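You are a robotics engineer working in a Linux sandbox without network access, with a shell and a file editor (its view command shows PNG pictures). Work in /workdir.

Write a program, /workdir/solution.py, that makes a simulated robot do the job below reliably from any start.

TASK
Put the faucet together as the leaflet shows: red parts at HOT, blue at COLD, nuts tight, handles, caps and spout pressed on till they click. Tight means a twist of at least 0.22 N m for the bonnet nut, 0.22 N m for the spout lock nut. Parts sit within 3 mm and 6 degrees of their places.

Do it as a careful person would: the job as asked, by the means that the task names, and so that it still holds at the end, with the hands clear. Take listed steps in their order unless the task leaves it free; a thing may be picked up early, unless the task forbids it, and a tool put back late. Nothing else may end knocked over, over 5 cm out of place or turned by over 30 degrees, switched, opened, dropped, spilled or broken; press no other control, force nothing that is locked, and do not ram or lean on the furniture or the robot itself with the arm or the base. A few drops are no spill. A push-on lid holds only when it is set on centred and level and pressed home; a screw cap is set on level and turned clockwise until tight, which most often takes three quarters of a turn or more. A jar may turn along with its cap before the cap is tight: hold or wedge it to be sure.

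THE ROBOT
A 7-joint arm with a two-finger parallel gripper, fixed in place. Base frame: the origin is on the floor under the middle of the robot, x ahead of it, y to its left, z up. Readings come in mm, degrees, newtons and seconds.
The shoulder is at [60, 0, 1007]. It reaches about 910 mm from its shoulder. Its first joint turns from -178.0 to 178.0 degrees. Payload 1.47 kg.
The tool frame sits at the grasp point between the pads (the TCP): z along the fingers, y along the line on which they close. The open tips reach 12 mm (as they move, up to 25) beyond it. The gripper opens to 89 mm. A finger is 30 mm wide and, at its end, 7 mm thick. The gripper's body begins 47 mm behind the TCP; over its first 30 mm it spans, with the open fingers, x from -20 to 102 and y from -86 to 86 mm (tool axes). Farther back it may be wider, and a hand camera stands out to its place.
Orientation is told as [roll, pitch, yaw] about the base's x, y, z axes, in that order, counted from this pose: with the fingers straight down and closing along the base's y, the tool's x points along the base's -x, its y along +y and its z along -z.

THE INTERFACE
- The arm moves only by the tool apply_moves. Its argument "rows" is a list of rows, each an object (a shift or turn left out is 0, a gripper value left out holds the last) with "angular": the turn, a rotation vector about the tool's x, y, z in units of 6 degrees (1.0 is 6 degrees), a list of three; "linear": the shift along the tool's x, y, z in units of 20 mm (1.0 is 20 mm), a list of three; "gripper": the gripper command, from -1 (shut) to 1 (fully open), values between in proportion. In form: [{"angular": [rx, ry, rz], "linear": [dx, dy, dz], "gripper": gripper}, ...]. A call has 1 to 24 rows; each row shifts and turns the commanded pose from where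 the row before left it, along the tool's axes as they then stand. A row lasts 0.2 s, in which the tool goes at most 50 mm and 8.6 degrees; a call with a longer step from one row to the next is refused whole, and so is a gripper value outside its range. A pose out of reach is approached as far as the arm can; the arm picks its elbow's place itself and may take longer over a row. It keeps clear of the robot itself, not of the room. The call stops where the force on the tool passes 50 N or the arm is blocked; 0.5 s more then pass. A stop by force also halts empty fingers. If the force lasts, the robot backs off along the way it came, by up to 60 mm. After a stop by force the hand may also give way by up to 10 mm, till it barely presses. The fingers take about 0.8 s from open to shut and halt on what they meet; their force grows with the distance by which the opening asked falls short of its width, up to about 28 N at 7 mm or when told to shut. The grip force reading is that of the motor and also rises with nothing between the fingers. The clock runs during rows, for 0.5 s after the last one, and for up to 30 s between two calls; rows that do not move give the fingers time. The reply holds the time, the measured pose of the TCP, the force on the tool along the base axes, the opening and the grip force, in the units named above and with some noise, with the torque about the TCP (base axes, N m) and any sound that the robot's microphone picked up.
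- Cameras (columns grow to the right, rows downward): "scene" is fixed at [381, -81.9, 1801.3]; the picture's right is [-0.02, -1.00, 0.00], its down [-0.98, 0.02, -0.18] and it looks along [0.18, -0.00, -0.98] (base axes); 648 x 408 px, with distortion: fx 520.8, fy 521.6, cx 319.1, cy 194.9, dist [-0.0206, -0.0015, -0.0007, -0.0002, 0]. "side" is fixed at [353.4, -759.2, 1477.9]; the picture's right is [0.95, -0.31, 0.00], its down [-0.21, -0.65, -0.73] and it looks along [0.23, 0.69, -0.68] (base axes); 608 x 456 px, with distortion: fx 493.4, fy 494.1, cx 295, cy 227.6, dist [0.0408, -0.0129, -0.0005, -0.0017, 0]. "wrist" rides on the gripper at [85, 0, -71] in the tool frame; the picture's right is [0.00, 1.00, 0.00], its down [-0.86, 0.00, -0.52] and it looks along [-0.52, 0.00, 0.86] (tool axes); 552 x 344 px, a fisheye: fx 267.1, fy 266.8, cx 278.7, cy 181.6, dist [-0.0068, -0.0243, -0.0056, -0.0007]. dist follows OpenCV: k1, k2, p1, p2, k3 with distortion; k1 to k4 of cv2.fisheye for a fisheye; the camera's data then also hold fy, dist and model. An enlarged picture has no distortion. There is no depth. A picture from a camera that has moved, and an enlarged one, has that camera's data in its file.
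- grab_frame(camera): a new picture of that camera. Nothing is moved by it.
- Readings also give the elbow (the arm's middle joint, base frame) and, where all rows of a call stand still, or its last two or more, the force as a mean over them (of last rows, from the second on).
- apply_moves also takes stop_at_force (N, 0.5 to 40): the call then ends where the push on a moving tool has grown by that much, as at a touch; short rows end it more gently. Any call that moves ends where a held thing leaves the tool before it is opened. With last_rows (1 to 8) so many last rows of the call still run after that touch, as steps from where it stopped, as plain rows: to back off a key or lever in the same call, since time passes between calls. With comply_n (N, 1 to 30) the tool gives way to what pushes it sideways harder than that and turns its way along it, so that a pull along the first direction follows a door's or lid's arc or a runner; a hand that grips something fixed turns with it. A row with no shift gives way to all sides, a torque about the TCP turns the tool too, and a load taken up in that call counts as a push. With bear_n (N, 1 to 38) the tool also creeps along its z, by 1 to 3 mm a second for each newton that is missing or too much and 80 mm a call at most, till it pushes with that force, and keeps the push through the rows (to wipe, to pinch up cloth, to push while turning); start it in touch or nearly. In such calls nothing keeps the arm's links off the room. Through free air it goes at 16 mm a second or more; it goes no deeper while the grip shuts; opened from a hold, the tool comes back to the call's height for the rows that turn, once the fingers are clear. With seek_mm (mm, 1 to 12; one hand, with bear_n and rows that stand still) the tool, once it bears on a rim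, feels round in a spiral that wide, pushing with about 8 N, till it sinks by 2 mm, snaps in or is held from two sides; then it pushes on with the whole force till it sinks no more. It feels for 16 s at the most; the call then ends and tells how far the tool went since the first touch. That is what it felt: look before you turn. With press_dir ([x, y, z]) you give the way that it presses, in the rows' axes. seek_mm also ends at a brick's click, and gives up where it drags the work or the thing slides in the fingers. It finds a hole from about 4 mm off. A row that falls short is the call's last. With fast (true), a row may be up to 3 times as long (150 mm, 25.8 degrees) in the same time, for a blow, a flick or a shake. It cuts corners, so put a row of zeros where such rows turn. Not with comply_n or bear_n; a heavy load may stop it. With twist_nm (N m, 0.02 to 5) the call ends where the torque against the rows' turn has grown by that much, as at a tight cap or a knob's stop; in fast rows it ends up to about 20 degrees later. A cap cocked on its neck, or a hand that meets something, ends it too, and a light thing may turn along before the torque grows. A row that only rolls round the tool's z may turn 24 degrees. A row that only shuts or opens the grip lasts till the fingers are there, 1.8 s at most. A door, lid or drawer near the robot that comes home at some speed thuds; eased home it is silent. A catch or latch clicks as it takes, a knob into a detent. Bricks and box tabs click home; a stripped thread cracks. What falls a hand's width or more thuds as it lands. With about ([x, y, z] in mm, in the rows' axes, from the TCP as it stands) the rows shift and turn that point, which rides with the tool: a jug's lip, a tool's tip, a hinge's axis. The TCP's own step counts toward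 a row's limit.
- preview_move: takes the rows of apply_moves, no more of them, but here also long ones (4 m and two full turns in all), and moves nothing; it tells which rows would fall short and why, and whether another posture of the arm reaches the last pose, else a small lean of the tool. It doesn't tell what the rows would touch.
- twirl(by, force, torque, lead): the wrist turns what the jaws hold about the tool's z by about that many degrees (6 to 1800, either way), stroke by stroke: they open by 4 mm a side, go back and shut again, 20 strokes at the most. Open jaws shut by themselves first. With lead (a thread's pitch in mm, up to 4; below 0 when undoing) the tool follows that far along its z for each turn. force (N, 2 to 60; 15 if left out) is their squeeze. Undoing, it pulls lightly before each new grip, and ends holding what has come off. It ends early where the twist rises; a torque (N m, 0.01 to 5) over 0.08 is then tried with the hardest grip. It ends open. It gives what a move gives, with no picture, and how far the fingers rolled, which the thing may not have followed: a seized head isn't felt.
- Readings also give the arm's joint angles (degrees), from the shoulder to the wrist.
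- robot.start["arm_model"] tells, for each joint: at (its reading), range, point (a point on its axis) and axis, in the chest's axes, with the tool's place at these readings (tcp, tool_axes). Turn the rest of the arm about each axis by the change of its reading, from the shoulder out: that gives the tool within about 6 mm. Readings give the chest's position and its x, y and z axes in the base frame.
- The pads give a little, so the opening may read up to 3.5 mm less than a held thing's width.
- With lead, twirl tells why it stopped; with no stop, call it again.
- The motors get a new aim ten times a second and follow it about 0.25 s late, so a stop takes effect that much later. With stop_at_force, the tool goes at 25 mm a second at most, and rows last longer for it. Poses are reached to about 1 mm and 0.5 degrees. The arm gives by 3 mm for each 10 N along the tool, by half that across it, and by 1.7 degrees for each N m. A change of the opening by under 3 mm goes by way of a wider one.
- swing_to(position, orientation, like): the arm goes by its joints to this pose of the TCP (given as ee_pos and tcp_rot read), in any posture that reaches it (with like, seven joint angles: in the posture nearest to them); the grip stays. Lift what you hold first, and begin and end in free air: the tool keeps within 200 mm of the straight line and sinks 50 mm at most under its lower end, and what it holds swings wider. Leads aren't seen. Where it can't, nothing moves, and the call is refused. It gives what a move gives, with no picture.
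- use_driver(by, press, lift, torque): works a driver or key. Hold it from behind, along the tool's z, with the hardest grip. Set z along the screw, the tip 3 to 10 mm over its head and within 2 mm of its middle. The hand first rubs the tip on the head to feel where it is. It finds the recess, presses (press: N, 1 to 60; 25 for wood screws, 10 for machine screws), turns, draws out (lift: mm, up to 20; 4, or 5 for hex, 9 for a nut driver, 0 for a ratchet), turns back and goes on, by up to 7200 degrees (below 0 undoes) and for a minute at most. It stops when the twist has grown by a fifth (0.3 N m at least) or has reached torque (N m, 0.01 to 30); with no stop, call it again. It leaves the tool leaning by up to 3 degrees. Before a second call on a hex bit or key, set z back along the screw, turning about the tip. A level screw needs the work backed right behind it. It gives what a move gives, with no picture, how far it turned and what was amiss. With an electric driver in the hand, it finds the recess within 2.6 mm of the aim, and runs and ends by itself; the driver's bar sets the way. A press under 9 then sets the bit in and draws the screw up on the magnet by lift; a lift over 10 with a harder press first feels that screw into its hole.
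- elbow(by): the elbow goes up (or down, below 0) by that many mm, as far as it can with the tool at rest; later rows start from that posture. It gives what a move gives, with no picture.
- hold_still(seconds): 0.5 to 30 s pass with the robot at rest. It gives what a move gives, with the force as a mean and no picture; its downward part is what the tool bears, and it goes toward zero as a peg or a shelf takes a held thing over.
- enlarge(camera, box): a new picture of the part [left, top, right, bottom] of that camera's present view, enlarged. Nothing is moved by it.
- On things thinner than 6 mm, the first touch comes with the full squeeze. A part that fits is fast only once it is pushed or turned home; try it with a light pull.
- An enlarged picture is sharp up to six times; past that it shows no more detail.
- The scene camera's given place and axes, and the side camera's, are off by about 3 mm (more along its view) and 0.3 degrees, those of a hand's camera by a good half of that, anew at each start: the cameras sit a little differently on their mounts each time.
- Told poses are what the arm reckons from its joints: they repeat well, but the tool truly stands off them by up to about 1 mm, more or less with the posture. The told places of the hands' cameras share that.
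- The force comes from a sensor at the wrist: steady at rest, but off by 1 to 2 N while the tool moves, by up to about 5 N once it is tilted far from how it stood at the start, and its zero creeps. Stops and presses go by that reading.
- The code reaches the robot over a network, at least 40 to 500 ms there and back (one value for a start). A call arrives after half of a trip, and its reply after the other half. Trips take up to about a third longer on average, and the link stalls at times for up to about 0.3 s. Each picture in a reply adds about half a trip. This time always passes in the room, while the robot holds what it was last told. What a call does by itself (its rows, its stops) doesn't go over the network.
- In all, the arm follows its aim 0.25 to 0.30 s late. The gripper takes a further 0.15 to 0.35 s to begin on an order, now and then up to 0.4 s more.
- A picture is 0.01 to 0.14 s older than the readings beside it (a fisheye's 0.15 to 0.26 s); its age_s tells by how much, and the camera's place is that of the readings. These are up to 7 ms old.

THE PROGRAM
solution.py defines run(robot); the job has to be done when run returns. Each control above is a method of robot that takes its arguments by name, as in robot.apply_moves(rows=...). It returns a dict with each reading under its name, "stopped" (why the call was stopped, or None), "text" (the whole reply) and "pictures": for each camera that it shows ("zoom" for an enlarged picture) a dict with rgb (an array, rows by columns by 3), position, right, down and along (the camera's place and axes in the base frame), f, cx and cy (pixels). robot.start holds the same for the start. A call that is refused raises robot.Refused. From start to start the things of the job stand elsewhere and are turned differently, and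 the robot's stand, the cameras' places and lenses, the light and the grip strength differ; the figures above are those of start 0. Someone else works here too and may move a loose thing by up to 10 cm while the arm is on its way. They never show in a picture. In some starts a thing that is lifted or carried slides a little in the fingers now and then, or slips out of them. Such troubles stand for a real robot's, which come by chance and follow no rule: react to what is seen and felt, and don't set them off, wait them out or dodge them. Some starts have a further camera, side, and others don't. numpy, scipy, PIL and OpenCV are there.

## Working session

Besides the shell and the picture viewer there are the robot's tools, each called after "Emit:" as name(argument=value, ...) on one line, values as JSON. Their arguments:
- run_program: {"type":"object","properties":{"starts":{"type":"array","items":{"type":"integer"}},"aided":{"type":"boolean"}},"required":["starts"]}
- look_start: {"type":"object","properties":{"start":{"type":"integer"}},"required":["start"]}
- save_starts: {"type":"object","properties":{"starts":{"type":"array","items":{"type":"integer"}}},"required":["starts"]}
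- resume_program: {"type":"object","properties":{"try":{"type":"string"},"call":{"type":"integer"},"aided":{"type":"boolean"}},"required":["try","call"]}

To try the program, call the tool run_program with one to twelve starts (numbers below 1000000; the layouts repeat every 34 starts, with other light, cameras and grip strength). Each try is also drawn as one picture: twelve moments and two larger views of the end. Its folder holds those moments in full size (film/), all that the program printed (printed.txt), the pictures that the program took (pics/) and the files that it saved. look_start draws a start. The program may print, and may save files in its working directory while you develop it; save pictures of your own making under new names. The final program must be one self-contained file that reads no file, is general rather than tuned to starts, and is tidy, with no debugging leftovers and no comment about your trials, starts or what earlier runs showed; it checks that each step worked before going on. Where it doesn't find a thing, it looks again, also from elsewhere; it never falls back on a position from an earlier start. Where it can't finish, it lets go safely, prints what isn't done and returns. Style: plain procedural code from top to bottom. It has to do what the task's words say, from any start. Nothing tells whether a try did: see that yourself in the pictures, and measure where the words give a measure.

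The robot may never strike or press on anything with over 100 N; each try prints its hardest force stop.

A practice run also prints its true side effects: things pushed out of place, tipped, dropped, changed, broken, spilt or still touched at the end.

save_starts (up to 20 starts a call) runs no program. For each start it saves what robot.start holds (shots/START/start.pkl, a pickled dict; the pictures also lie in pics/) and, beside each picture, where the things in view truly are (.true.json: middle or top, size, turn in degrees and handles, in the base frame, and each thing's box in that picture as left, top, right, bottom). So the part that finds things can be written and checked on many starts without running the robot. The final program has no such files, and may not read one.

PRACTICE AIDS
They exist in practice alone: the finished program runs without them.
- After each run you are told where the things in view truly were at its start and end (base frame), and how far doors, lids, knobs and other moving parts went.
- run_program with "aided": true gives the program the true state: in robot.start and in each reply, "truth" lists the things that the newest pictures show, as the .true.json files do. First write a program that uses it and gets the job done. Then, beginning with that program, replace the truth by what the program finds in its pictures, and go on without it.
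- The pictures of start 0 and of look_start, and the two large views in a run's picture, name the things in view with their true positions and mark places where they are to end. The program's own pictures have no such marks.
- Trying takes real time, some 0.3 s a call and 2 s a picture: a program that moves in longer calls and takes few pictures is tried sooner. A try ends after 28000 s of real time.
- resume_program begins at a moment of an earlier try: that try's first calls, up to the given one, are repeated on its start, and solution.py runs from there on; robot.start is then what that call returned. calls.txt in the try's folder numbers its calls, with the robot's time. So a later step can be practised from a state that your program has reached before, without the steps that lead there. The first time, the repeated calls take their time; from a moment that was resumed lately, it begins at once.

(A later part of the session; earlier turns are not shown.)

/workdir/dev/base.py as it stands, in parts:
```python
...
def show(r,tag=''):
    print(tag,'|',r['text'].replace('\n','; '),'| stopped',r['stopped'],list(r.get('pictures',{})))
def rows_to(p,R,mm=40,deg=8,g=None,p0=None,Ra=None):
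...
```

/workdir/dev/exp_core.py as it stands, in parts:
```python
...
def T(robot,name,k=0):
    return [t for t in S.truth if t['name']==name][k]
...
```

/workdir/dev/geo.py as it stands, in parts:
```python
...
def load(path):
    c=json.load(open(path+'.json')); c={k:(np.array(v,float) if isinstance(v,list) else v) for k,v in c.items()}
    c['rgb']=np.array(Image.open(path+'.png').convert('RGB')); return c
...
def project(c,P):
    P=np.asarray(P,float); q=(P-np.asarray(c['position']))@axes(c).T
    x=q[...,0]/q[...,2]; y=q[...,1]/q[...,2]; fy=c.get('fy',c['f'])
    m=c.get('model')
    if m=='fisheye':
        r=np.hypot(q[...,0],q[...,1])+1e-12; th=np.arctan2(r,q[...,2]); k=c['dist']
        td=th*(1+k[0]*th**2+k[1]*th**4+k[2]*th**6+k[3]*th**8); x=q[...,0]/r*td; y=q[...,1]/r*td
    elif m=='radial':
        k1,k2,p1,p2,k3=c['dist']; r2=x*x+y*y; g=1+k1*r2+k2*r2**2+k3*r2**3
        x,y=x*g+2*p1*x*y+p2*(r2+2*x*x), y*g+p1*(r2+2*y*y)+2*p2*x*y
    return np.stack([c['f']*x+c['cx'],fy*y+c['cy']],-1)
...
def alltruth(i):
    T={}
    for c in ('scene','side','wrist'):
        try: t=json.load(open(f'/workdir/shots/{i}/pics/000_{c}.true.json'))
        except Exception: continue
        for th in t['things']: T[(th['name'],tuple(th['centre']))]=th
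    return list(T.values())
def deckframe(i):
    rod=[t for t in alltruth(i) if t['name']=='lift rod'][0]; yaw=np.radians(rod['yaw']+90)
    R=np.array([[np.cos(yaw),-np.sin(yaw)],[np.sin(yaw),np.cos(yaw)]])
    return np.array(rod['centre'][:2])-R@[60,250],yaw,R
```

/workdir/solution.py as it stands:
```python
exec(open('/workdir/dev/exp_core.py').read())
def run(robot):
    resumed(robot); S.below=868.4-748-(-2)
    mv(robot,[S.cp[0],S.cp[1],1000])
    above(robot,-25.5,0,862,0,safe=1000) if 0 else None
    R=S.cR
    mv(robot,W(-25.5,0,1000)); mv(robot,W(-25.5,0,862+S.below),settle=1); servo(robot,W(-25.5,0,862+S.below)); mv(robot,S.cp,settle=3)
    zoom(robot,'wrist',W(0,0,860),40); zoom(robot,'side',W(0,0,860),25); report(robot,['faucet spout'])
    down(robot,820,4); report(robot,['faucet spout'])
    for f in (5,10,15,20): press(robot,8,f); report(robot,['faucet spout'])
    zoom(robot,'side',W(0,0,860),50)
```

```bash
cd /workdir; python3 dev/m1.py 2>&1 | cut -c1-700; python3 dev/m2.py; grep -n "stopped" runs/010_start13/printed.txt | grep -v "force on the tool" | cut -c1-400 | head
```

```text
0.28449402622205217 {'ex': -1.07, 'ey': 0.33, 'ez': -0.61, 'rx': 0.01, 'ry': -0.13, 'rz': 0.0, 'ox': 553.48, 'oy': 314.89, 'oz': 798.0, 'yaw': 45.04, 'lx0': -40.02, 'lx1': -30.18, 'ly': 101.59, 'lw': 14.9, 'front': -42.0, 'back': 53.92, 'end': 141.0, 'hx': 37.78, 'hr': 3.64, 'vy': 101.6, 'vz': 24.0, 'vr': 11.0, 'pz': 60.0, 'pr': 6.6}
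0.3220704039450183 {'ex': -0.97, 'ey': 0.31, 'ez': -0.77, 'rx': 0.0, 'ry': -0.14, 'rz': 0.0, 'ox': 553.38, 'oy': 314.71, 'oz': 798.0, 'yaw': 45.02, 'lx0': -39.84, 'lx1': -30.0, 'ly': 101.69, 'lw': 14.91, 'front': -41.86, 'back': 54.18, 'end': 141.85, 'hx': 38.01, 'hr': 3.65, 'vy': 101.59, 'vz': 24.19, 'vr': 10.37, 'pz': 60.07, 'pr': 6.57}
([483.6, 386.3, 879.9], [0.0, -0.2, -44.9]) [ 0.07 -0.08 -0.08  0.03] 0.18
([555.4, 314.9, 879.6], [-0.1, -0.2, -44.9]) [ 0.08 -0.07 -0.2  -0.  ] 0.24
([627.2, 242.8, 879.8], [0.0, -0.2, -44.9]) [-0.04 -0.18  0.09  0.12] 0.2
([555.6, 314.7, 979.8], [0.0, -0.2, -44.9]) [0.06 0.16 0.02 0.01] 0.13
([556.0, 314.4, 980.0], [0.0, -0.2, 5.1]) [-0.01  0.05 -0.06 -0.03] 0.2
([483.6, 386.5, 879.9], [0.0, -0.1, 5.1]) [ 0.22  0.04 -0.25  0.  ] 0.2
([555.3, 314.7, 880.5], [0.0, -0.1, 5.1]) [-0.1  -0.24  0.03  0.01] 0.17
([627.9, 242.9, 880.1], [0.0, -0.1, 5.1]) [ 0.12 -0.06 -0.14  0.  ] 0.16
([527.1, 286.6, 980.6], [0.1, -0.2, -135.1]) [-0.17  0.28 -0.38  0.02] 0.19
([555.8, 314.9, 980.5], [0.0, -0.1, 134.9]) [-0.21  0.27  0.1  -0.01] 0.16
([484.2, 386.8, 881.0], [0.0, -0.1, 134.9]) [-0.1  -1.02  0.38 -0.24] 0.21
([555.7, 314.7, 880.6], [0.0, -0.1, 134.9]) [ 0.19 -0.12  0.36  0.06] 0.33
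([627.9, 242.7, 880.4], [0.0, -0.1, 134.9]) [ 0.3  -0.35  0.6  -0.04] 0.21
0.14127413246962772 {'lx0': -39.8, 'lx1': -29.95, 'ly': 101.7, 'lw': 14.94, 'front': -41.74, 'back': 54.25, 'end': 141.9, 'hx': 38.09, 'hr': 3.64, 'vy': 101.66, 'vz': 23.94, 'vr': 10.4, 'pz': 60.18, 'pr': 6.54}
[[ 0.45 -0.72  0.32 -0.31 -0.1   0.02]
 [-0.02 -0.21 -0.13 -0.11  0.01  0.01]
 [ 0.21 -0.65  0.02 -0.24 -0.   -0.  ]
 [ 0.34 -0.62  0.08 -0.12 -0.09  0.  ]
 [ 0.32  0.11 -0.02  0.03 -0.07 -0.02]
 [ 0.74  0.07  0.58 -0.01 -0.26  0.04]
 [-0.16  0.44  0.18  0.07 -0.05  0.01]
 [ 0.53  0.14  0.27  0.03 -0.19  0.02]
 [-0.08 -0.24 -0.33 -0.12  0.01  0.01]
 [-0.26  0.33 -0.27  0.08  0.14  0.  ]
 [-0.79  0.25 -0.06  0.24  0.15  0.03]
 [-0.72  0.15 -0.14  0.07  0.24  0.  ]
 [-0.61  0.36  0.25  0.23  0.13 -0.05]]
ring [292. 242.] [[15.04, 8.77], [26.6, 8.0]] 0.21
bell [405.4 432.6] [[5.34, 35.0], [22.03, 34.35], [26.08, -0.26]] 0.08
cart [324.  372.1] [[2.8, 62.0], [8.7, 31.77], [8.75, 24.02], [8.77, 6.15], [8.31, 0.0], [3.98, 60.76]] 0.25
collar [507.9 227. ] [[9.31, 22.0], [21.95, 21.52], [26.54, 2.49]] 0.15
nut [371.3 216.4] [[5.0, 21.0], [17.67, 20.42], [18.04, -0.0]] 0.1
handle [261.8 409. ] [[5.15, 26.0], [10.5, 26.0], [11.98, -0.0]] 0.12
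cap [424.8 338.4] [[8.64, 12.84], [8.75, 5.65]] 0.11
lock [452.7 267.3] [[14.58, 12.0], [17.45, 12.4], [14.53, 0.96], [17.33, 0.0]] 0.26
11:twirl | 517.6 [556.2, 315.1, 832.9] [0.6, -0.7, 168.3] [-0.5, -0.4, 0.3] [-0.25, -0.41, 0.37] [0.06, -0.08, 0.0] 54.0 0.1 [31.0, 31.5, 1.7, 96.3, -1.0, 53.2, 44.8] | ['fingers rolled: 368.0', 'strokes: 5', 'stopped: the twist at the wrist rose to the torque asked for']
```

View /workdir/pics/m.png

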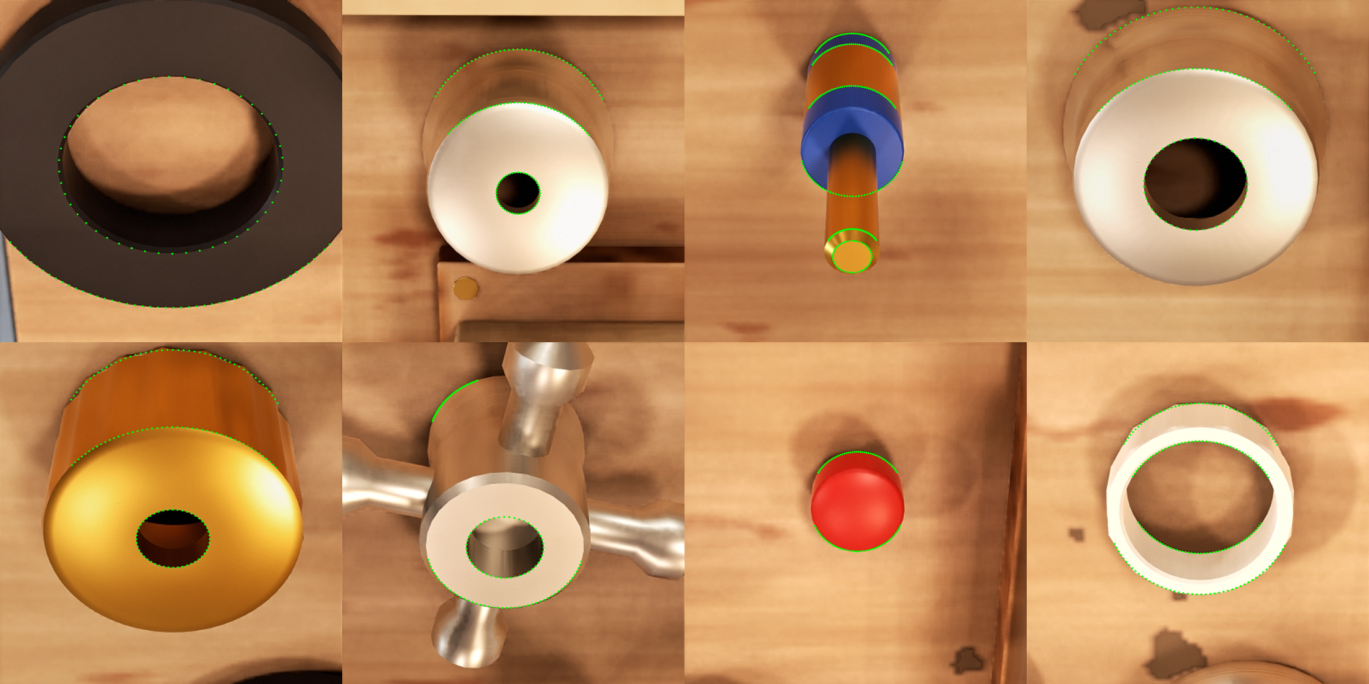

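```bash
cd /workdir; cat > src/a_base.py <<'E'
"""Puts the widespread faucet together as its leaflet shows.

Lengths are in mm and angles in degrees. Once the deck is found, places are told in its
frame: the origin is on the floor under the middle post, x points to the leaflet, y to the
HOT side and z up. A pose of the hand is [x, y, z, heading, lean]: the TCP, the direction
in which the hand's camera stands out, and how far the fingers point that way.
"""
from itertools import product
from types import SimpleNamespace

import cv2
import numpy as np
from scipy.optimize import least_squares
from scipy.spatial.transform import Rotation

TABLE = 740.0
DECK = 798.0
HOT, MIDDLE, COLD, ROD_HOLE = (0.0, 101.6), (0.0, 0.0), (0.0, -101.6), (38.0, 0.0)
FINGERS_DOWN = np.diag([-1.0, 1.0, -1.0])
UP = np.array([0.0, 0.0, 1.0])
WIDE_OPEN = 88.8

# What is known at the moment: the robot's readings, the deck's place and the parts.
S = SimpleNamespace()


class Trouble(Exception):
    """A step did not work."""


# ---------------------------------------------------------------- frames and robot calls

def about(axis, angle):
    return Rotation.from_euler(axis, angle, degrees=True).as_matrix()


def unit(vector):
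    return vector / (np.linalg.norm(vector, axis=-1, keepdims=True) + 1e-12)


def wrap(angle, period=360):
    return (angle + period / 2) % period - period / 2


def bearing(vector):
    return np.degrees(np.arctan2(vector[1], vector[0]))


def hand_axes(heading, lean):
    return about("z", heading + 180) @ FINGERS_DOWN @ about("y", lean)


def outward(place):
    """The direction from the shoulder to a place."""
    return bearing(place[:2] - S.shoulder[:2])


def make_pose(tcp, heading, lean):
    return np.r_[tcp, outward(tcp) + wrap(heading - outward(tcp)), lean]


def shifted(pose, shift):
    return pose + np.r_[shift, 0, 0]


def note(reply):
    S.reply = reply
    S.opening = reply["opening"]
    S.shoulder = S.frame.T @ (np.add(reply["chest position"], [60, 0, 0]) - S.origin)
    S.tcp = S.frame.T @ (reply["ee_pos"] - S.origin)
    S.axes = S.frame.T @ about("xyz", reply["tcp_rot"]) @ FINGERS_DOWN
    S.pose = make_pose(S.tcp, bearing(S.axes[:, 1]) + 90, np.degrees(np.arcsin(S.axes[2, 0])))
    S.clicked = S.clicked or "snap" in reply["text"] or "click" in reply["text"]
    return reply


def move_frame(place, turn):
    """Puts the frame's origin at a place of the present frame and turns it."""
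    S.origin = S.origin + S.frame @ [place[0], place[1], 0]
    S.frame = S.frame @ about("z", turn)
    note(S.reply)


def send(rows, **options):
    """Runs rows; True if they all ran."""
    for first in range(0, len(rows), 24):
        reply = note(S.robot.apply_moves(rows=rows[first:first + 24], **options))
        if reply["stopped"] or "out of reach" in reply["text"]:
            return False
    return True


def grip_value(opening):
    return float(np.clip(2 * opening / WIDE_OPEN - 1, -1, 1))


def set_grip(opening):
    send([{"gripper": grip_value(opening)}])


def steps_between(start, end, pace):
    count = max(np.linalg.norm(end[:3] - start[:3]) / pace, np.linalg.norm(end[3:] - start[3:]) / 6.5)
    return np.linspace(start, end, int(count) + 2)[1:]


def follow(poses, pace=35.0, rest=2, opening=None, **options):
    """Moves the hand through these poses, `pace` mm a row; True if nothing stopped it."""
    rows, last, tcp, axes = [], S.pose, S.tcp, S.axes
    for pose in poses:
        for step in steps_between(last, pose, pace):
            turned = hand_axes(*step[3:])
            turn = Rotation.from_matrix(axes.T @ turned).as_rotvec(degrees=True)
            turn *= min(1, 8.5 / (np.linalg.norm(turn) + 1e-9))
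            rows.append({"linear": (axes.T @ (step[:3] - tcp) / 20).tolist(), "angular": (turn / 6).tolist()})
            tcp, axes = step[:3], axes @ Rotation.from_rotvec(turn, degrees=True).as_matrix()
        rows += [{} for _ in range(rest)]
        last = pose
    if opening is not None:
        rows[0]["gripper"] = grip_value(opening)
    return send(rows, **options)


def swing(pose):
    """Goes to a pose in free air by the joints, with the elbow upright."""
    tcp = S.origin + S.frame @ pose[:3]
    turn = Rotation.from_matrix(S.frame @ hand_axes(*pose[3:]) @ FINGERS_DOWN).as_euler("xyz", degrees=True)
    posture = [bearing(tcp - [60, 0, 0]), 0, 0, 100, 0, 70, outward(pose) - pose[3]]
    note(S.robot.swing_to(position=tcp.tolist(), orientation=turn.tolist(), like=[float(a) for a in posture]))


E
cat > src/b_space.py <<'E'
# ---------------------------------------------------------------- room to move

def block(x0, x1, y0, y1, top, bottom=TABLE):
    return [(x0 + x1) / 2, (y0 + y1) / 2, (x1 - x0) / 2, (y1 - y0) / 2, 0, bottom, top]


def column(place, radius, top, bottom=TABLE):
    return [place[0], place[1], 0, 0, radius, bottom, top]


def solids_of(part):
    """A part as upright columns."""
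    if part.kind == "spout":
        arc = part.foot + spout_curve(np.linspace(0, 180, 13)) @ part.axes.T
        return [column(part.foot, 14, part.foot[2] + 78)] + [column(p, 11, p[2] + 11, p[2] - 11) for p in arc]
    if not part.upright:
        return [column(point, radius, point[2] + radius) for *point, radius in balls_of(part)]
    return [column(part.foot, radius, part.foot[2] + top) for radius, top in KINDS[part.kind].bulk]


def solids(without=(), over=0.0):
    """All that stands on the table and is higher than `over`."""
    found = [block(-46, 58, -161, 161, 752), block(-38, 54, -142, 142, 786), block(-42, 54, -142, 142, DECK, 784),
             column(HOT, 14, 822), column(COLD, 14, 822), column(MIDDLE, 14, 822), column(MIDDLE, 8.5, 858)]
    found += S.stands
    for part in S.loose + S.fitted:
        if not any(part is other for other in without):
            found += solids_of(part)
    found = np.array(found, np.float32)
    return found[found[:, 6] > over]


def distances(points, things):
    """How far each point is from the nearest of the solids and the leaflet."""
    x, y, z = np.asarray(points, np.float32).T
    nearest = np.maximum(np.maximum((87 - x) * 0.866 + (z - TABLE) * 0.5, np.abs(y) - 217), z - 1010)
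    things = things[things[:, 6] > z.min() - 40]
    if len(things):
        dx = np.abs(x[:, None] - things[:, 0]) - things[:, 2]
        dy = np.abs(y[:, None] - things[:, 1]) - things[:, 3]
        side = np.hypot(np.maximum(dx, 0), np.maximum(dy, 0)) + np.minimum(np.maximum(dx, dy), 0) - things[:, 4]
        above = np.maximum(z[:, None] - things[:, 6], things[:, 5] - z[:, None])
        apart = np.where((side > 0) & (above > 0), np.hypot(side, above), np.maximum(side, above))
        nearest = np.minimum(nearest, apart.min(axis=1))
    return nearest


def tip_reach(opening):
    """How far the finger tips stand beyond the TCP."""
    return np.sqrt(55 ** 2 - (opening / 2 - 8) ** 2) - 29.5


def lattice(low, high, counts, radius):
    points = np.array(list(product(*[np.linspace(*span) for span in zip(low, high, counts)])))
    return np.c_[points, np.full(len(points), radius)]


def hand_balls(opening):
    """The hand as balls [x, y, z, radius] in the tool's frame."""
    tip, inner = tip_reach(opening), opening / 2
    elbow = np.interp(opening, [0, 31, 58, 89], [51, 66, 76, 86]) - 6
    elbow_z = np.interp(opening, [0, 31, 58, 89], [-39, -46, -56, -68])
    finger = np.vstack([
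        lattice([-16, inner, tip - 7], [16, inner + 7, tip], [7, 2, 2], 0),
        lattice([-16, inner, tip - 38], [16, inner + 13, tip - 7], [5, 2, 5], 0),
        np.linspace([0, inner + 10, tip - 46, 11], [0, elbow, elbow_z, 10], 6),
        np.linspace([0, elbow, elbow_z, 10], [0, 40, -100, 14], 5)])
    body = np.vstack([
        lattice([-14, -44, -54], [22, 44, -54], [4, 8, 1], 10),
        lattice([-14, -39, -105], [18, 39, -70], [2, 5, 3], 16),
        lattice([-49, -10, -114], [-40, 10, -88], [2, 3, 3], 11),
        np.linspace([0, 0, -130, 44], [0, 0, -280, 56], 6),
        np.linspace([35, 0, -125, 15], [85, 0, -92, 15], 5),
        [[92, 0, -80, 23]]])
    return np.vstack([finger, finger * [1, -1, 1, 1], body])


def room(pose, balls, things):
    """The least gap between the hand at a pose and the things about it."""
    points = pose[:3] + balls[:, :3] @ hand_axes(*pose[3:]).T
    return (distances(points, things) - balls[:, 3]).min()


def reachable(pose):
    """Whether the arm gets to a pose without stretching fully or winding up its wrist."""
    along = hand_axes(*pose[3:])[:, 2]
    wrist = pose[:3] - 247 * along - S.shoulder
    ahead = wrist @ along
    span = np.hypot(ahead, np.linalg.norm(wrist - ahead * along) - 76)
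    return span < 636 and np.hypot(*wrist[:2]) > 170 and abs(pose[3] - outward(pose)) < 128


def plan_route(goal, opening):
    """The lowest way to a pose that goes up, across and down with room to spare."""
    balls = hand_balls(max(opening, S.opening))
    if S.held:
        balls = np.vstack([balls, balls_of(S.held)])
    over_loose_parts = np.float32([block(-900, 900, -900, 900, TABLE + 58)])
    things = np.vstack([solids(), over_loose_parts])
    start = S.pose
    level = max(start[2], goal[2])
    for height in np.arange(level, max(level, 1100) + 1, 15):
        first, last = np.r_[start[:2], height, start[3:]], np.r_[goal[:2], height, goal[3:]]
        drawn_in = [np.r_[min(pose[0], -130), np.clip(pose[1], -270, 270), pose[2:]] for pose in (first, last)]
        for corners in ([first, last], [first, (drawn_in[0] + drawn_in[1]) / 2, last], [first, *drawn_in, last]):
            poses = np.vstack([steps_between(a, b, 20) for a, b in zip(corners, corners[1:])])
            if all(reachable(pose) for pose in poses[len(poses) // 8:]) and \
                    all(room(pose, balls, things) > 9 for pose in [first, *poses]):
                route = [start, *corners, goal]
                return [b for a, b in zip(route, route[1:]) if np.abs(b - a).max() > 0.5] or [goal]
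    raise Trouble("no free way for the hand")


def travel(goal, opening=None):
    route = plan_route(goal, S.opening if opening is None else opening)
    if not follow(route, opening=opening):
        raise Trouble("the arm was stopped on its way")


E
cat > src/c_see.py <<'E'
# ---------------------------------------------------------------- cameras

def view_of(picture, on_hand):
    """A picture with its camera in the deck's frame."""
    eye = S.frame.T @ (picture["position"] - S.origin)
    axes = np.array([picture["right"], picture["down"], picture["along"]]) @ S.frame
    view = SimpleNamespace(
        rgb=cv2.GaussianBlur(picture["rgb"].astype(np.float32), (0, 0), 0.8), eye=eye, axes=axes, hand=S.axes,
        focus=np.array([picture["f"], picture.get("fy", picture["f"])]), centre=np.array([picture["cx"], picture["cy"]]),
        model=picture.get("model"), dist=picture.get("dist"))
    return remounted(view, S.mount) if on_hand else view


def remounted(view, error):
    """A view of the hand's camera, shifted and turned by an error told in the tool's frame."""
    turn = Rotation.from_rotvec(view.hand @ error[3:6], degrees=True).as_matrix()
    return SimpleNamespace(**{**vars(view), "eye": view.eye + view.hand @ error[:3], "axes": view.axes @ turn.T})


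def project(view, points):
    local = (points - view.eye) @ view.axes.T
    flat = local[..., :2] / np.maximum(local[..., 2:], 1e-3)
    radius = np.linalg.norm(flat, axis=-1, keepdims=True) + 1e-9
    if view.model == "fisheye":
        angle = np.arctan(radius)
        flat = flat / radius * angle * np.polyval([*view.dist[::-1], 1], angle ** 2)
    elif view.model:
        flat = flat * np.polyval([view.dist[1], view.dist[0], 1], np.minimum(radius, 1.2) ** 2)
    return flat * view.focus + view.centre


def sample(image, pixels):
    """The image's values at these pixels, zero outside of it."""
    pixels = np.clip(pixels, -9, 9999).astype(np.float32)
    grid = pixels.reshape(-1, pixels.shape[-2], 2)
    return cv2.remap(image, grid, None, cv2.INTER_LINEAR).reshape(*pixels.shape[:-1], -1)


def in_picture(view, pixels):
    return ((pixels > 2) & (pixels < np.array(view.rgb.shape[1::-1]) - 3)).all(axis=-1)


def grab(camera):
    return view_of(S.robot.grab_frame(camera=camera)["pictures"][camera], camera == "wrist")


def zoom(points):
    """An enlarged picture of the hand's camera that shows these points."""
    pixels = project(S.lens, (np.asarray(points) - S.tcp) @ S.axes)
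    low, high = pixels.min(axis=0), pixels.max(axis=0)
    size = np.array(S.lens.rgb.shape[1::-1])
    middle, half = np.clip((low + high) / 2, 30, size - 30), np.maximum((high - low) / 2 + 4, 30)
    box = np.r_[np.maximum(middle - half, 0), np.minimum(middle + half, size)]
    reply = S.robot.enlarge(camera="wrist", box=[int(side) for side in box])
    return view_of(reply["pictures"]["zoom"], True)


def around(place, radius):
    """Points on the outline of a ball, as the hand's camera sees it."""
    return place + radius * np.vstack([S.axes @ S.lens.axes[:2].T @ [a, b] for a, b in ((1, 0), (-1, 0), (0, 1), (0, -1))])


def in_sight(eye, place, things):
    return distances(place + np.linspace(4, 200, 50)[:, None] * unit(eye - place), things).min() > 2


def look_at(place, distance, turn=0.0, slant=0.0, without=()):
    """Brings the hand's camera to look at a place, `slant` off the vertical from the side `turn` if it can."""
    things, balls = solids(without), hand_balls(WIDE_OPEN)
    wanted = about("z", outward(place) + turn) @ about("y", slant) @ -UP
    options = []
    for side, lean in product(range(-120, 121, 20), range(-12, 63, 6)):
        axes = hand_axes(outward(place) + side, lean)
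        sight = axes @ about("y", -18) @ UP
        pose = make_pose(place - distance * sight - axes @ S.lens.eye, outward(place) + side, lean)
        options.append((np.linalg.norm(sight - wanted) + abs(side - turn) / 600, pose, place - distance * sight))
    for _, pose, eye in sorted(options, key=lambda option: option[0]):
        if reachable(pose) and room(pose, balls, things) > 20 and in_sight(eye, place, things):
            travel(pose, WIDE_OPEN)
            return
    raise Trouble("no place to look from")


# ---------------------------------------------------------------- fitting outlines to edges

def circle(centre, radius, start=0, end=360, count=36):
    """Points of a level circle, each with its tangent."""
    angles = np.radians(start + (end - start) * (np.arange(count) + 0.5) / count)
    spokes = np.c_[np.cos(angles), np.sin(angles), 0 * angles]
    return np.c_[centre + radius * spokes, np.cross(UP, spokes)]


def line(start, end, count=10):
    points = np.linspace(start, end, count + 2)[1:-1]
    return np.c_[points, np.tile(unit(np.subtract(end, start)), (count, 1))]


def placed(outline, origin, axes):
    return np.c_[outline[:, :3] @ axes.T + origin, outline[:, 3:] @ axes.T]


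def find_edges(view, outline, reach):
    """Looks up to `reach` mm across an outline for the strongest edge."""
    pixels = project(view, outline[:, :3])
    along = unit(project(view, outline[:, :3] + 0.1 * outline[:, 3:]) - pixels)
    normals = along[:, ::-1] * [1, -1]
    scale = view.focus[0] / np.mean((outline[:, :3] - view.eye) @ view.axes[2])
    half = int(np.clip(2 * reach * scale, 4, 120))
    offsets = np.arange(-half, half + 1) / 2
    probes = pixels[:, None] + offsets[:, None] * normals[:, None]
    colours = np.sqrt(sample(view.rgb, probes) * 255 + 200)
    slope = np.linalg.norm(colours[:, 2:] - colours[:, :-2], axis=2)
    best = (slope * (1 - 0.5 * np.abs(offsets[1:-1]) / offsets[-1])).argmax(axis=1)
    inner = np.clip(best, 1, slope.shape[1] - 2)
    before, peak, after = (slope[np.arange(len(best)), inner + step] for step in (-1, 0, 1))
    offset = offsets[inner + 1] + 0.25 * np.clip((before - after) / np.minimum(before - 2 * peak + after, -1e-6), -2, 2)
    good = in_picture(view, probes).all(axis=1) & (peak > 2.5) & (best == inner)
    return pixels + offset[:, None] * normals, normals / scale * good[:, None], good


def fit(model, start, reaches, spread):
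    """Fits a model, which gives (view, outline) pairs for its values, to the pictures' edges.

    `spread` tells how far each value may be expected to be from its start. Gives the values
    and the share of the outlines' points that lie on an edge.
    """
    start = values = np.array(start, float)
    for reach in reaches:
        edges = [find_edges(view, outline, reach) for view, outline in model(values)]

        def misses(values):
            return np.concatenate([((project(view, outline[:, :3]) - pixels) * normals).sum(axis=1)
                                   for (view, outline), (pixels, normals, _) in zip(model(values), edges)])

        def costs(values):
            soft = reach / 5
            miss = misses(values) / soft
            return np.r_[np.sign(miss) * np.sqrt(np.log1p(miss ** 2)), 2 * (values - start) / spread]

        values = least_squares(costs, values, max_nfev=8).x
    on_edge = (np.abs(misses(values)) < 0.35) & np.concatenate([good for _, _, good in edges])
    return values, on_edge.mean()


# ---------------------------------------------------------------- the deck

def shades(colours):
    """How red, blue and white colours are."""
    red, green, blue = np.moveaxis(colours, -1, 0)
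    total = red + green + blue + 30
    return (red - 1.5 * green) / total, (blue - red) / total, colours.min(axis=-1) / (colours.max(axis=-1) + 40)


def level_grid(xs, ys, height):
    x, y = np.meshgrid(xs, ys, indexing="ij")
    return np.stack([x, y, np.full(x.shape, height)], axis=-1)


def spot_deck(view, middle, span):
    """The deck's place and turn from a red and a blue label on a white top, or None."""
    grid = level_grid(middle[0] + np.arange(-span, span, 2.0), middle[1] + np.arange(-span, span, 2.0), DECK)
    red, blue, _ = shades(sample(view.rgb, project(view, grid)))
    labels = []
    for mask in (red > 0.1, blue > 0.04):
        count, blobs, stats, _ = cv2.connectedComponentsWithStats(mask.astype(np.uint8))
        labels.append([grid[blobs == k].mean(axis=0) for k in range(1, count) if 20 < stats[k, 4] < 400])
    top = level_grid(np.linspace(-22, 46, 5), [-134, -60, -45, 45, 60, 134], 0).reshape(-1, 3)
    beside = level_grid(np.linspace(-30, 40, 5), [-175, -160, 160, 175], 0).reshape(-1, 3)
    best, best_score = None, 0.12
    for hot, cold in product(*labels):
        misfit = abs(np.linalg.norm(hot - cold) - 203)
        if misfit < 14:
            turn = bearing(hot - cold) - 90
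            origin = (hot + cold) / 2 + about("z", turn) @ [35, 0, 0]
            on, off = (shades(sample(view.rgb, project(view, origin + points @ about("z", turn).T)))[2]
                       for points in (top, beside))
            score = np.percentile(on, 20) - np.median(off) - misfit / 200
            if score > best_score:
                best, best_score = (origin, turn), score
    return best


def deck_outline():
    corners = [(-39.8, -15), (-30, -15), (-30, 15), (-39.8, 15)]
    lines = [line([-41.8, -80, DECK], [-41.8, 80, DECK], 24), line([54.2, -140, DECK], [54.2, 140, DECK], 30),
             circle([*ROD_HOLE, DECK], 3.65, count=12), circle([*MIDDLE, 858], 6.55, count=16)]
    for _, y in (HOT, COLD):
        lines += [line([a[0], y + a[1], DECK], [b[0], y + b[1], DECK], 6) for a, b in zip(corners, corners[1:] + corners)]
        lines += [line([-42, 141.9 * np.sign(y), DECK], [54, 141.9 * np.sign(y), DECK], 14), circle([0, y, 822], 10.4, count=20)]
    return np.vstack(lines)


def search_deck():
    """Looks for the deck with the fixed cameras, and then with the hand's from several sides."""
    fixed = [camera for camera in ("scene", "side") if camera in S.robot.start["pictures"]]
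    for direction in (None, 0, 50, -50, 100, -100):
        if direction is not None:
            swing(make_pose(S.shoulder + about("z", direction) @ [330, 0, 130], direction, 40))
        for camera in fixed + ["wrist"]:
            found = spot_deck(grab(camera), S.shoulder + [200, 0, 0], 800)
            if found:
                return found
    raise Trouble("the deck was not found")


def measure_deck():
    """Finds the deck, makes it the frame, and learns how the hand's camera sits."""
    move_frame(*search_deck())
    centre = np.array([0, 0, DECK + 10])
    swing(make_pose(np.array([-150, 0, 1080.0]), outward(centre), 10))
    outline, views = deck_outline(), []
    for turn, slant, distance in ((0, 0, 330), (-80, 20, 270), (80, 20, 270)):
        look_at(centre + [25, 0, 0] * np.array(slant == 0), distance, turn, slant)
        if not views:
            found = spot_deck(grab("wrist"), centre, 220)
            if not found:
                raise Trouble("the deck was not found again from near by")
            move_frame(*found)
        views.append(zoom(np.vstack([outline[:, :3] + shift for shift in ([9, 9, 0], [-9, -9, 0])])))

    def model(values):
        deck = placed(outline, np.r_[values[6:8], 0], about("z", values[8]))
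        return [(remounted(view, values), deck) for view in views]

    values, share = fit(model, np.zeros(9), (6, 4, 2, 1), np.array([2, 2, 2, 0.3, 0.3, 0.3, 9, 9, 3]))
    if share < 0.5:
        raise Trouble("the deck could not be measured")
    S.mount = values[:6]
    move_frame(values[6:8], values[8])


def begin(robot):
    S.robot, S.origin, S.frame, S.mount = robot, np.zeros(3), np.eye(3), np.zeros(6)
    S.loose, S.fitted, S.stands, S.held, S.clicked = [], [], [], None, False
    note(robot.hold_still(seconds=0.5))
    S.lens = grab("wrist")
    S.lens.eye, S.lens.axes = (S.lens.eye - S.tcp) @ S.axes, S.lens.axes @ S.axes


E
cat > dev/t_deck.py <<'E'
import sys,pickle,time; sys.path.insert(0,'/workdir/dev')
import geo
for f in 'a_base b_space c_see'.split(): exec(open(f'/workdir/src/{f}.py').read())
for i in range(20):
    s=pickle.load(open(f'/workdir/shots/{i}/start.pkl','rb'))
    S.origin,S.frame,S.mount,S.clicked=np.zeros(3),np.eye(3),np.zeros(6),False; note(s)
    o,yaw,R=geo.deckframe(i); out=[]; t=time.time()
    for c in ('scene','side','wrist'):
        f=spot_deck(view_of(s['pictures'][c],False),S.shoulder+[200,0,0],800)
        out.append(None if f is None else np.r_[f[0][:2]-o,f[1]-np.degrees(yaw)].round(1).tolist())
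    print(i,out,round(time.time()-t,1))
E
python3 dev/t_deck.py
```

```text
0 [[0.6, -0.3, -0.2], [3.6, 2.0, -0.3], [-0.8, -0.3, 0.0]] 0.4
1 [[-4.2, 4.9, 0.1], [-2.0, 1.6, -0.0], None] 0.3
2 [[2.5, 5.2, -0.8], [2.7, -0.6, -0.0], [-6.1, -5.2, -1.4]] 0.3
3 [[-3.1, -10.2, -0.9], [2.0, -0.6, 0.1], [-18.2, -11.8, 7.8]] 0.3
4 [[1.7, 1.8, -0.2], [-2.6, -8.4, -1.6], [0.5, -0.1, 0.1]] 0.3
5 [[-5.2, 3.6, -0.1], [0.9, -3.7, -0.3], [-5.7, -7.3, 5.9]] 0.3
6 [[0.4, 2.9, -0.1], [-1.8, -1.2, -0.1], None] 0.4
7 [[-5.9, 6.3, -0.1], [-0.5, -3.8, -0.0], [-6.4, -3.1, -0.9]] 0.4
8 [[6.0, -0.5, 0.3], [-1.2, 1.4, 0.0], None] 0.3
9 [[2.8, -8.6, -0.2], [-1.6, 4.6, -0.0], [-1.9, 2.6, -0.3]] 0.3
10 [[-13.6, -3.4, 5.0], [-2.1, -5.1, -2.2], [-9.4, -7.4, -2.2]] 0.4
11 [[3.7, 1.6, -0.8], [2.3, -1.9, -2.4], [1.3, -5.2, -2.9]] 0.3
12 [[0.2, -7.5, 0.1], [-4.4, -4.0, 0.2], None] 0.4
13 [[7.1, -2.4, 0.1], [-3.7, -2.3, -2.9], [-4.6, -1.6, -0.2]] 0.3
14 [[3.3, -6.4, 0.2], [0.4, 1.1, 0.1], [-3.9, 0.0, -0.2]] 0.3
15 [[-1.1, -6.9, 0.2], [-0.5, 0.1, 0.0], [2.0, -1.5, -0.2]] 0.3
16 [[1.6, 5.4, 0.1], None, None] 0.3
17 [[-7.0, 1.6, -0.1], None, [-4.4, -3.2, -0.3]] 0.3
18 [[-2.3, 1.8, -0.0], [-2.5, 1.8, -0.0], None] 0.4
19 [[-8.0, 7.8, -0.2], [-1.1, 0.4, -0.2], None] 0.3
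```

```bash
cd /workdir; cat > src/d_parts.py <<'E'
# ---------------------------------------------------------------- the parts

def kind(count, width, low, high, rise, bulk, rims, lowest=None, turns=None):
    """A kind of part; heights count from its foot.

    width: what the fingers close on. low, high: the span in which the finger tips may
    end, and lowest: the same if it is only set down on the table. rise: the middle of the
    grip over the tips. turns: the hand's headings, if only some will do. bulk: (radius,
    top) of columns that enclose it. rims: (radius, height, arc) of the circles that show,
    the arc being 1 for the half nearer to the camera, -1 for the other half, 0 for both.
    """
    return SimpleNamespace(count=count, width=width, low=low, high=high, rise=rise, bulk=bulk, rims=rims,
                           lowest=lowest or low, turns=turns)


KINDS = {
    "ring": kind(3, 54, 1.0, 4.6, 3, [(27, 8)], [(14.8, 8, 0), (26.8, 7.8, -1), (26.9, 0.2, 1)]),
    "cartridge": kind(2, 8, 36, 48, 11, [(9, 32), (4, 62)],
                      [(8.7, 31.8, 0), (2.8, 62, 0), (8.75, 24, 1), (8.75, 6, 1)]),
    "bonnet nut": kind(2, 35, 5, 13, 7, [(18, 22)], [(5, 21.8, 0), (17.6, 20.6, 0)]),
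    "lock nut": kind(1, 35, 2, 7.5, 4, [(18, 12)], [(14.55, 12, 0), (17.6, 12, -1)]),
    "bell": kind(2, 44.5, 14, 24, 9, [(26, 7), (22.5, 35)], [(5.3, 35, 0), (22, 34.3, 0)]),
    "collar": kind(1, 44.5, 8, 14, 6, [(26, 7), (22.5, 22)], [(9.3, 22, 0), (22, 21.4, 0)]),
    "handle": kind(2, 43.2, 5, 8.5, 11, [(28.5, 23), (12, 26)], [(5.15, 26, 0), (10.5, 26, 0)],
                   lowest=1.5, turns=(45, 135, 225, 315)),
    "cap": kind(2, 17.6, 7, 10.5, 3, [(9, 14)], [(8.65, 12.85, -1), (8.75, 6, 1)], lowest=1.5),
    "rod": kind(1, 15, 103, 114, 8, [(7.5, 122)], [(6.4, 122, 0)]),
    "spout": kind(1, 21, 0, 0, 0, [], [], turns=(0,)),
}


def make_part(name, foot, turn=0.0, colour=None):
    return SimpleNamespace(kind=name, colour=colour, foot=np.array(foot, float), axes=about("z", turn), upright=True)


def moved(part, origin, axes):
    """The part as it is told in a frame in which its present frame has this origin and these axes."""
    return SimpleNamespace(**{**vars(part), "foot": origin + axes @ part.foot, "axes": axes @ part.axes})


def spout_curve(angles):
    """Points on the middle line of the spout's bend, from its foot; 0 is over the socket."""
    angles = np.radians(angles)
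    return np.c_[45 * np.cos(angles) - 45, 0 * angles, 78 + 45 * np.sin(angles)]


def balls_of(part):
    """A part as balls [x, y, z, radius]."""
    if part.kind == "spout":
        balls = np.vstack([np.linspace([0, 0, 8, 14], [0, 0, 70, 14], 5), np.c_[spout_curve(np.arange(0, 181, 15)), [11] * 13]])
    else:
        balls = np.vstack([np.c_[circle([0, 0, height], radius - 3, count=10)[:, :3], [3] * 10]
                           for radius, top in KINDS[part.kind].bulk
                           for height in np.linspace(3, top - 3, int(top / 16) + 2)])
    return np.c_[part.foot + balls[:, :3] @ part.axes.T, balls[:, 3]]


E
cat > src/e_grasp.py <<'E'
# ---------------------------------------------------------------- choosing a grasp

def grasp_pose(part, heading, lean, side, low):
    """The pose in which the fingers hold an upright part, `side` off the pads' middle; or None."""
    spec, axes = KINDS[part.kind], hand_axes(heading, lean)
    if part.kind == "spout":
        touch = part.foot + part.axes @ spout_curve([20 + abs(lean)])[0]
        return make_pose(touch - axes @ [side, 0, tip_reach(spec.width) - 16], heading, lean)
    edge = side - spec.rise * np.tan(np.radians(lean))
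    height = low + (16 + edge * np.sign(lean)) * abs(np.sin(np.radians(lean)))
    if height > spec.high or abs(edge) > 11 or (spec.turns and abs(lean) > 25):
        return None
    return make_pose(part.foot + height * UP - axes @ [edge, 0, tip_reach(spec.width)], heading, lean)


def headings_for(part):
    turns = KINDS[part.kind].turns
    return np.arange(0, 360, 15.0) if turns is None else bearing(part.axes[:, 0]) + np.array(turns)


def in_hand(part, pose):
    """The part in the tool's frame, for the hand at a pose."""
    axes = hand_axes(*pose[3:])
    return moved(part, -axes.T @ pose[:3], axes.T)


def holding_pose(held, foot, heading):
    """The pose that stands a held part upright with its foot at a place."""
    lean = np.degrees(np.arctan2(held.axes[0, 2], -held.axes[2, 2]))
    return make_pose(foot - hand_axes(heading, lean) @ held.foot, heading, lean)


def lane_room(pose, lane, balls, things):
    """The least gap on the hand's way from a pose along a lane; the lane's end must be well clear."""
    if not (reachable(pose) and reachable(shifted(pose, lane))):
        return -1
    least = np.inf
    for share in (0, 1, 0.2, 0.45, 0.7):
        least = min(least, room(shifted(pose, share * lane), balls, things) - 8 * (share == 1))
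        if least < 0:
            break
    return least


def grasps(part, for_seat):
    """The ways to take a part that have room, the better ones first."""
    spec, things = KINDS[part.kind], solids([part], over=part.foot[2] + 1)
    options = []
    leans = (0, 12, -12, 22, -22, 32, 42, 52) if part.kind != "spout" else (20, 30, 36, 42, 48, 54)
    for heading, lean, side in product(headings_for(part), leans, (0,) if spec.turns else (0, -8, 8)):
        pose = grasp_pose(part, heading, lean, side, spec.low if for_seat else spec.lowest)
        if pose is not None and reachable(pose):
            options.append((abs(lean) / 4 + abs(side) / 2 + abs(pose[3] - S.pose[3]) / 150, pose))
    options.sort(key=lambda option: option[0])
    rise = 48 if part.kind == "spout" else 68 if part.kind == "rod" else max(68 - spec.low, 40)
    for slack, gap in ((14, 5), (8, 1.5)):
        balls = hand_balls(spec.width + slack)
        for _, pose in options:
            lanes = [(rise * UP, balls)]
            if pose[4] and part.kind not in ("rod", "spout"):
                along = hand_axes(*pose[3:])[:, 2]
                lanes.append((along * rise / along[2], np.vstack([balls, balls_of(in_hand(part, pose))])))
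            for lane, bulk in lanes:
                if lane_room(pose, lane, bulk, things) > gap:
                    yield SimpleNamespace(pose=pose, lane=lane, opening=spec.width + slack)
                    break


E
cat > dev/collect.py <<'E'
import pickle,json,sys,time
sys.path.insert(0,'/workdir/dev')
for f in 'a_base b_space c_see d_parts e_grasp'.split(): exec(open(f'/workdir/src/{f}.py').read())
NAMES={'base ring':'ring','red cartridge':'cartridge','blue cartridge':'cartridge','tall trim bell':'bell','low spout collar':'collar','bonnet nut':'bonnet nut','cross handle':'handle','red index cap':'cap','blue index cap':'cap','spout lock nut':'lock nut','lift rod':'rod'}
def run(robot):
    import geo
    t0=time.time()
    begin(robot)
    st=[i for i in range(20) if np.allclose(pickle.load(open(f'/workdir/shots/{i}/start.pkl','rb'))['ee_pos'],robot.start['ee_pos'],atol=.5)][0]
    shots=[]; z0=zoom
    def zoom2(p):
        v=z0(p); shots.append((S.tag,v,S.pose.copy(),S.tcp.copy(),S.opening)); return v
    globals()['zoom']=zoom2; S.tag='deck'
    measure_deck()
    o,yaw,R=geo.deckframe(st)
    print('start',st,'deck',(S.origin[:2]-o).round(1),round(bearing(S.frame[:,0])-np.degrees(yaw),2),'mount',S.mount.round(2),'t',round(time.time()-t0))
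    for t in geo.alltruth(st):
        if t['name'] in NAMES:
            c=S.frame.T@(np.array(t['centre'])-S.origin)
            S.loose.append(make_part(NAMES[t['name']],[c[0],c[1],744 if t['name']=='lift rod' else 740],t['yaw']-bearing(S.frame[:,0]),t['name'].split()[0] if t['name'].split()[0] in('red','blue') else None))
    S.loose.append(make_part('spout',[55,-250,748]))
    S.stands=[block(-71,79,227,273,766),block(42,79,231,269,791),column((55,-250),23,748)]
    for c in ((60,250),(-150,215),(-150,0),(-150,-215),(50,-250)):
        c=np.r_[c,760.]; S.tag='survey'
        look_at(c,350,without=S.loose); zoom(around(c,150)); print('survey',S.pose.round(0),S.reply['joint angles'])
    rng=np.random.default_rng(st); idx=[i for i,p in enumerate(S.loose) if p.kind in('rod','spout')]
    idx+=list(rng.permutation([i for i,p in enumerate(S.loose) if p.kind not in('rod','spout')])[:6])
    for i in sorted(idx,key=lambda i:S.loose[i].foot[1]):
        p=S.loose[i]; g=next(grasps(p,True),None) or next(grasps(p,False),None)
        if g is None: print('no grasp',p.kind,p.foot); continue
        try: travel(shifted(g.pose,g.lane),g.opening)
        except Trouble as e: print('trouble',e,p.kind,p.foot,g); continue
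        S.tag=('hover',i); b=balls_of(p)[:,:3]; zoom(np.vstack([around(q,14) for q in b]))
        print(p.kind,p.foot.round(0),g.pose[3:].round(0),g.opening,'err',(S.pose-shifted(g.pose,g.lane)).round(1),S.reply['joint angles'])
    for s in shots: s[1].rgb=np.clip(s[1].rgb+.5,0,255).astype(np.uint8)
    pickle.dump(dict(shots=shots,loose=S.loose,mount=S.mount,shoulder=S.shoulder),open('data.pkl','wb'))
    print('time',round(time.time()-t0))
E
echo "exec(open('/workdir/dev/collect.py').read())" > solution.py
```

```text
(no output)
```

Emit:
run_program(starts=[1,8])

```text
start 1: the program crashed; ended at 8 s after 7 calls; force stops 0; side effects: none; picture: runs/016_start1/film.png
truly, at the start (base frame, mm): base ring middle [413.0, 325.0, 744.0], turned 40.0 degrees; base ring middle [521.0, 208.0, 744.0], turned -51.0 degrees; base ring middle [774.0, 96.0, 744.0], turned -7.0 degrees; red cartridge middle [455.0, 578.0, 771.0], turned -14.0 degrees; tall trim bell middle [340.0, 445.0, 757.0], turned -37.0 degrees; blue cartridge middle [505.0, 467.0, 771.0], turned -27.0 degrees; tall trim bell middle [659.0, 78.0, 757.0], turned 40.0 degrees; low spout collar middle [608.0, 234.0, 751.0], turned 43.0 degrees; lift rod middle [527.0, 569.0, 805.0], turned -45.0 degrees; bonnet nut middle [446.0, 251.0, 751.0], turned -32.0 degrees; cross handle middle [455.0, 401.0, 753.0], turned -43.0 degrees; red index cap middle [497.0, 325.0, 747.0], turned -69.0 degrees; bonnet nut middle [566.0, 149.0, 751.0], turned 166.0 degrees; cross handle middle [706.0, 159.0, 753.0], turned 93.0 degrees; blue index cap middle [647.0, 195.0, 747.0], turned -38.0 degrees; spout lock nut middle [559.0, 311.0, 746.0], turned -9.0 degrees
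truly, at the end (base frame, mm): base ring middle [413.0, 325.0, 744.0], turned 40.0 degrees; base ring middle [521.0, 208.0, 744.0], turned -51.0 degrees; base ring middle [774.0, 96.0, 744.0], turned -7.0 degrees; red cartridge middle [455.0, 578.0, 771.0], turned -14.0 degrees; tall trim bell middle [340.0, 445.0, 757.0], turned -37.0 degrees; blue cartridge middle [505.0, 467.0, 771.0], turned -27.0 degrees; tall trim bell middle [659.0, 78.0, 757.0], turned 40.0 degrees; low spout collar middle [608.0, 234.0, 751.0], turned 43.0 degrees; lift rod middle [527.0, 569.0, 805.0], turned -45.0 degrees; bonnet nut middle [446.0, 251.0, 751.0], turned -32.0 degrees; cross handle middle [455.0, 401.0, 753.0], turned -43.0 degrees; red index cap middle [497.0, 325.0, 747.0], turned -69.0 degrees; bonnet nut middle [566.0, 149.0, 751.0], turned 166.0 degrees; cross handle middle [706.0, 159.0, 753.0], turned 93.0 degrees; blue index cap middle [647.0, 195.0, 747.0], turned -38.0 degrees; spout lock nut middle [559.0, 311.0, 746.0], turned -9.0 degrees
Traceback (most recent call last):
  File "<string>", line 14, in run
  File "<string>", line 213, in measure_deck
  File "<string>", line 81, in look_at
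<run_path>.Trouble: no place to look from

start 8: the program crashed; ended at 8 s after 7 calls; force stops 0; side effects: none; picture: runs/016_start8/film.png
truly, at the start (base frame, mm): base ring middle [508.0, 211.0, 744.0], turned 44.0 degrees; base ring middle [351.0, 426.0, 744.0], turned -117.0 degrees; base ring middle [686.0, -60.0, 744.0], turned 167.0 degrees; red cartridge middle [291.0, 367.0, 771.0], turned -104.0 degrees; tall trim bell middle [575.0, 637.0, 757.0], turned 112.0 degrees; blue cartridge middle [329.0, 309.0, 771.0], turned -19.0 degrees; tall trim bell middle [745.0, 35.0, 757.0], turned 2.0 degrees; low spout collar middle [628.0, 37.0, 751.0], turned 127.0 degrees; lift rod middle [491.0, 534.0, 805.0], turned -45.0 degrees; bonnet nut middle [401.0, 295.0, 751.0], turned -22.0 degrees; cross handle middle [436.0, 381.0, 753.0], turned 164.0 degrees; red index cap middle [470.0, 280.0, 747.0], turned -159.0 degrees; bonnet nut middle [554.0, 163.0, 751.0], turned -35.0 degrees; cross handle middle [678.0, 127.0, 753.0], turned 73.0 degrees; blue index cap middle [623.0, 179.0, 747.0], turned -77.0 degrees; spout lock nut middle [502.0, 326.0, 746.0], turned 76.0 degrees
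truly, at the end (base frame, mm): base ring middle [508.0, 211.0, 744.0], turned 44.0 degrees; base ring middle [351.0, 426.0, 744.0], turned -117.0 degrees; base ring middle [686.0, -60.0, 744.0], turned 167.0 degrees; red cartridge middle [291.0, 367.0, 771.0], turned -104.0 degrees; tall trim bell middle [575.0, 637.0, 757.0], turned 112.0 degrees; blue cartridge middle [329.0, 309.0, 771.0], turned -19.0 degrees; tall trim bell middle [745.0, 35.0, 757.0], turned 2.0 degrees; low spout collar middle [628.0, 37.0, 751.0], turned 127.0 degrees; lift rod middle [491.0, 534.0, 805.0], turned -45.0 degrees; bonnet nut middle [401.0, 295.0, 751.0], turned -22.0 degrees; cross handle middle [436.0, 381.0, 753.0], turned 164.0 degrees; red index cap middle [470.0, 280.0, 747.0], turned -159.0 degrees; bonnet nut middle [554.0, 163.0, 751.0], turned -35.0 degrees; cross handle middle [678.0, 127.0, 753.0], turned 73.0 degrees; blue index cap middle [623.0, 179.0, 747.0], turned -77.0 degrees; spout lock nut middle [502.0, 326.0, 746.0], turned 76.0 degrees
Traceback (most recent call last):
  File "<string>", line 14, in run
  File "<string>", line 213, in measure_deck
  File "<string>", line 81, in look_at
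<run_path>.Trouble: no place to look from
```

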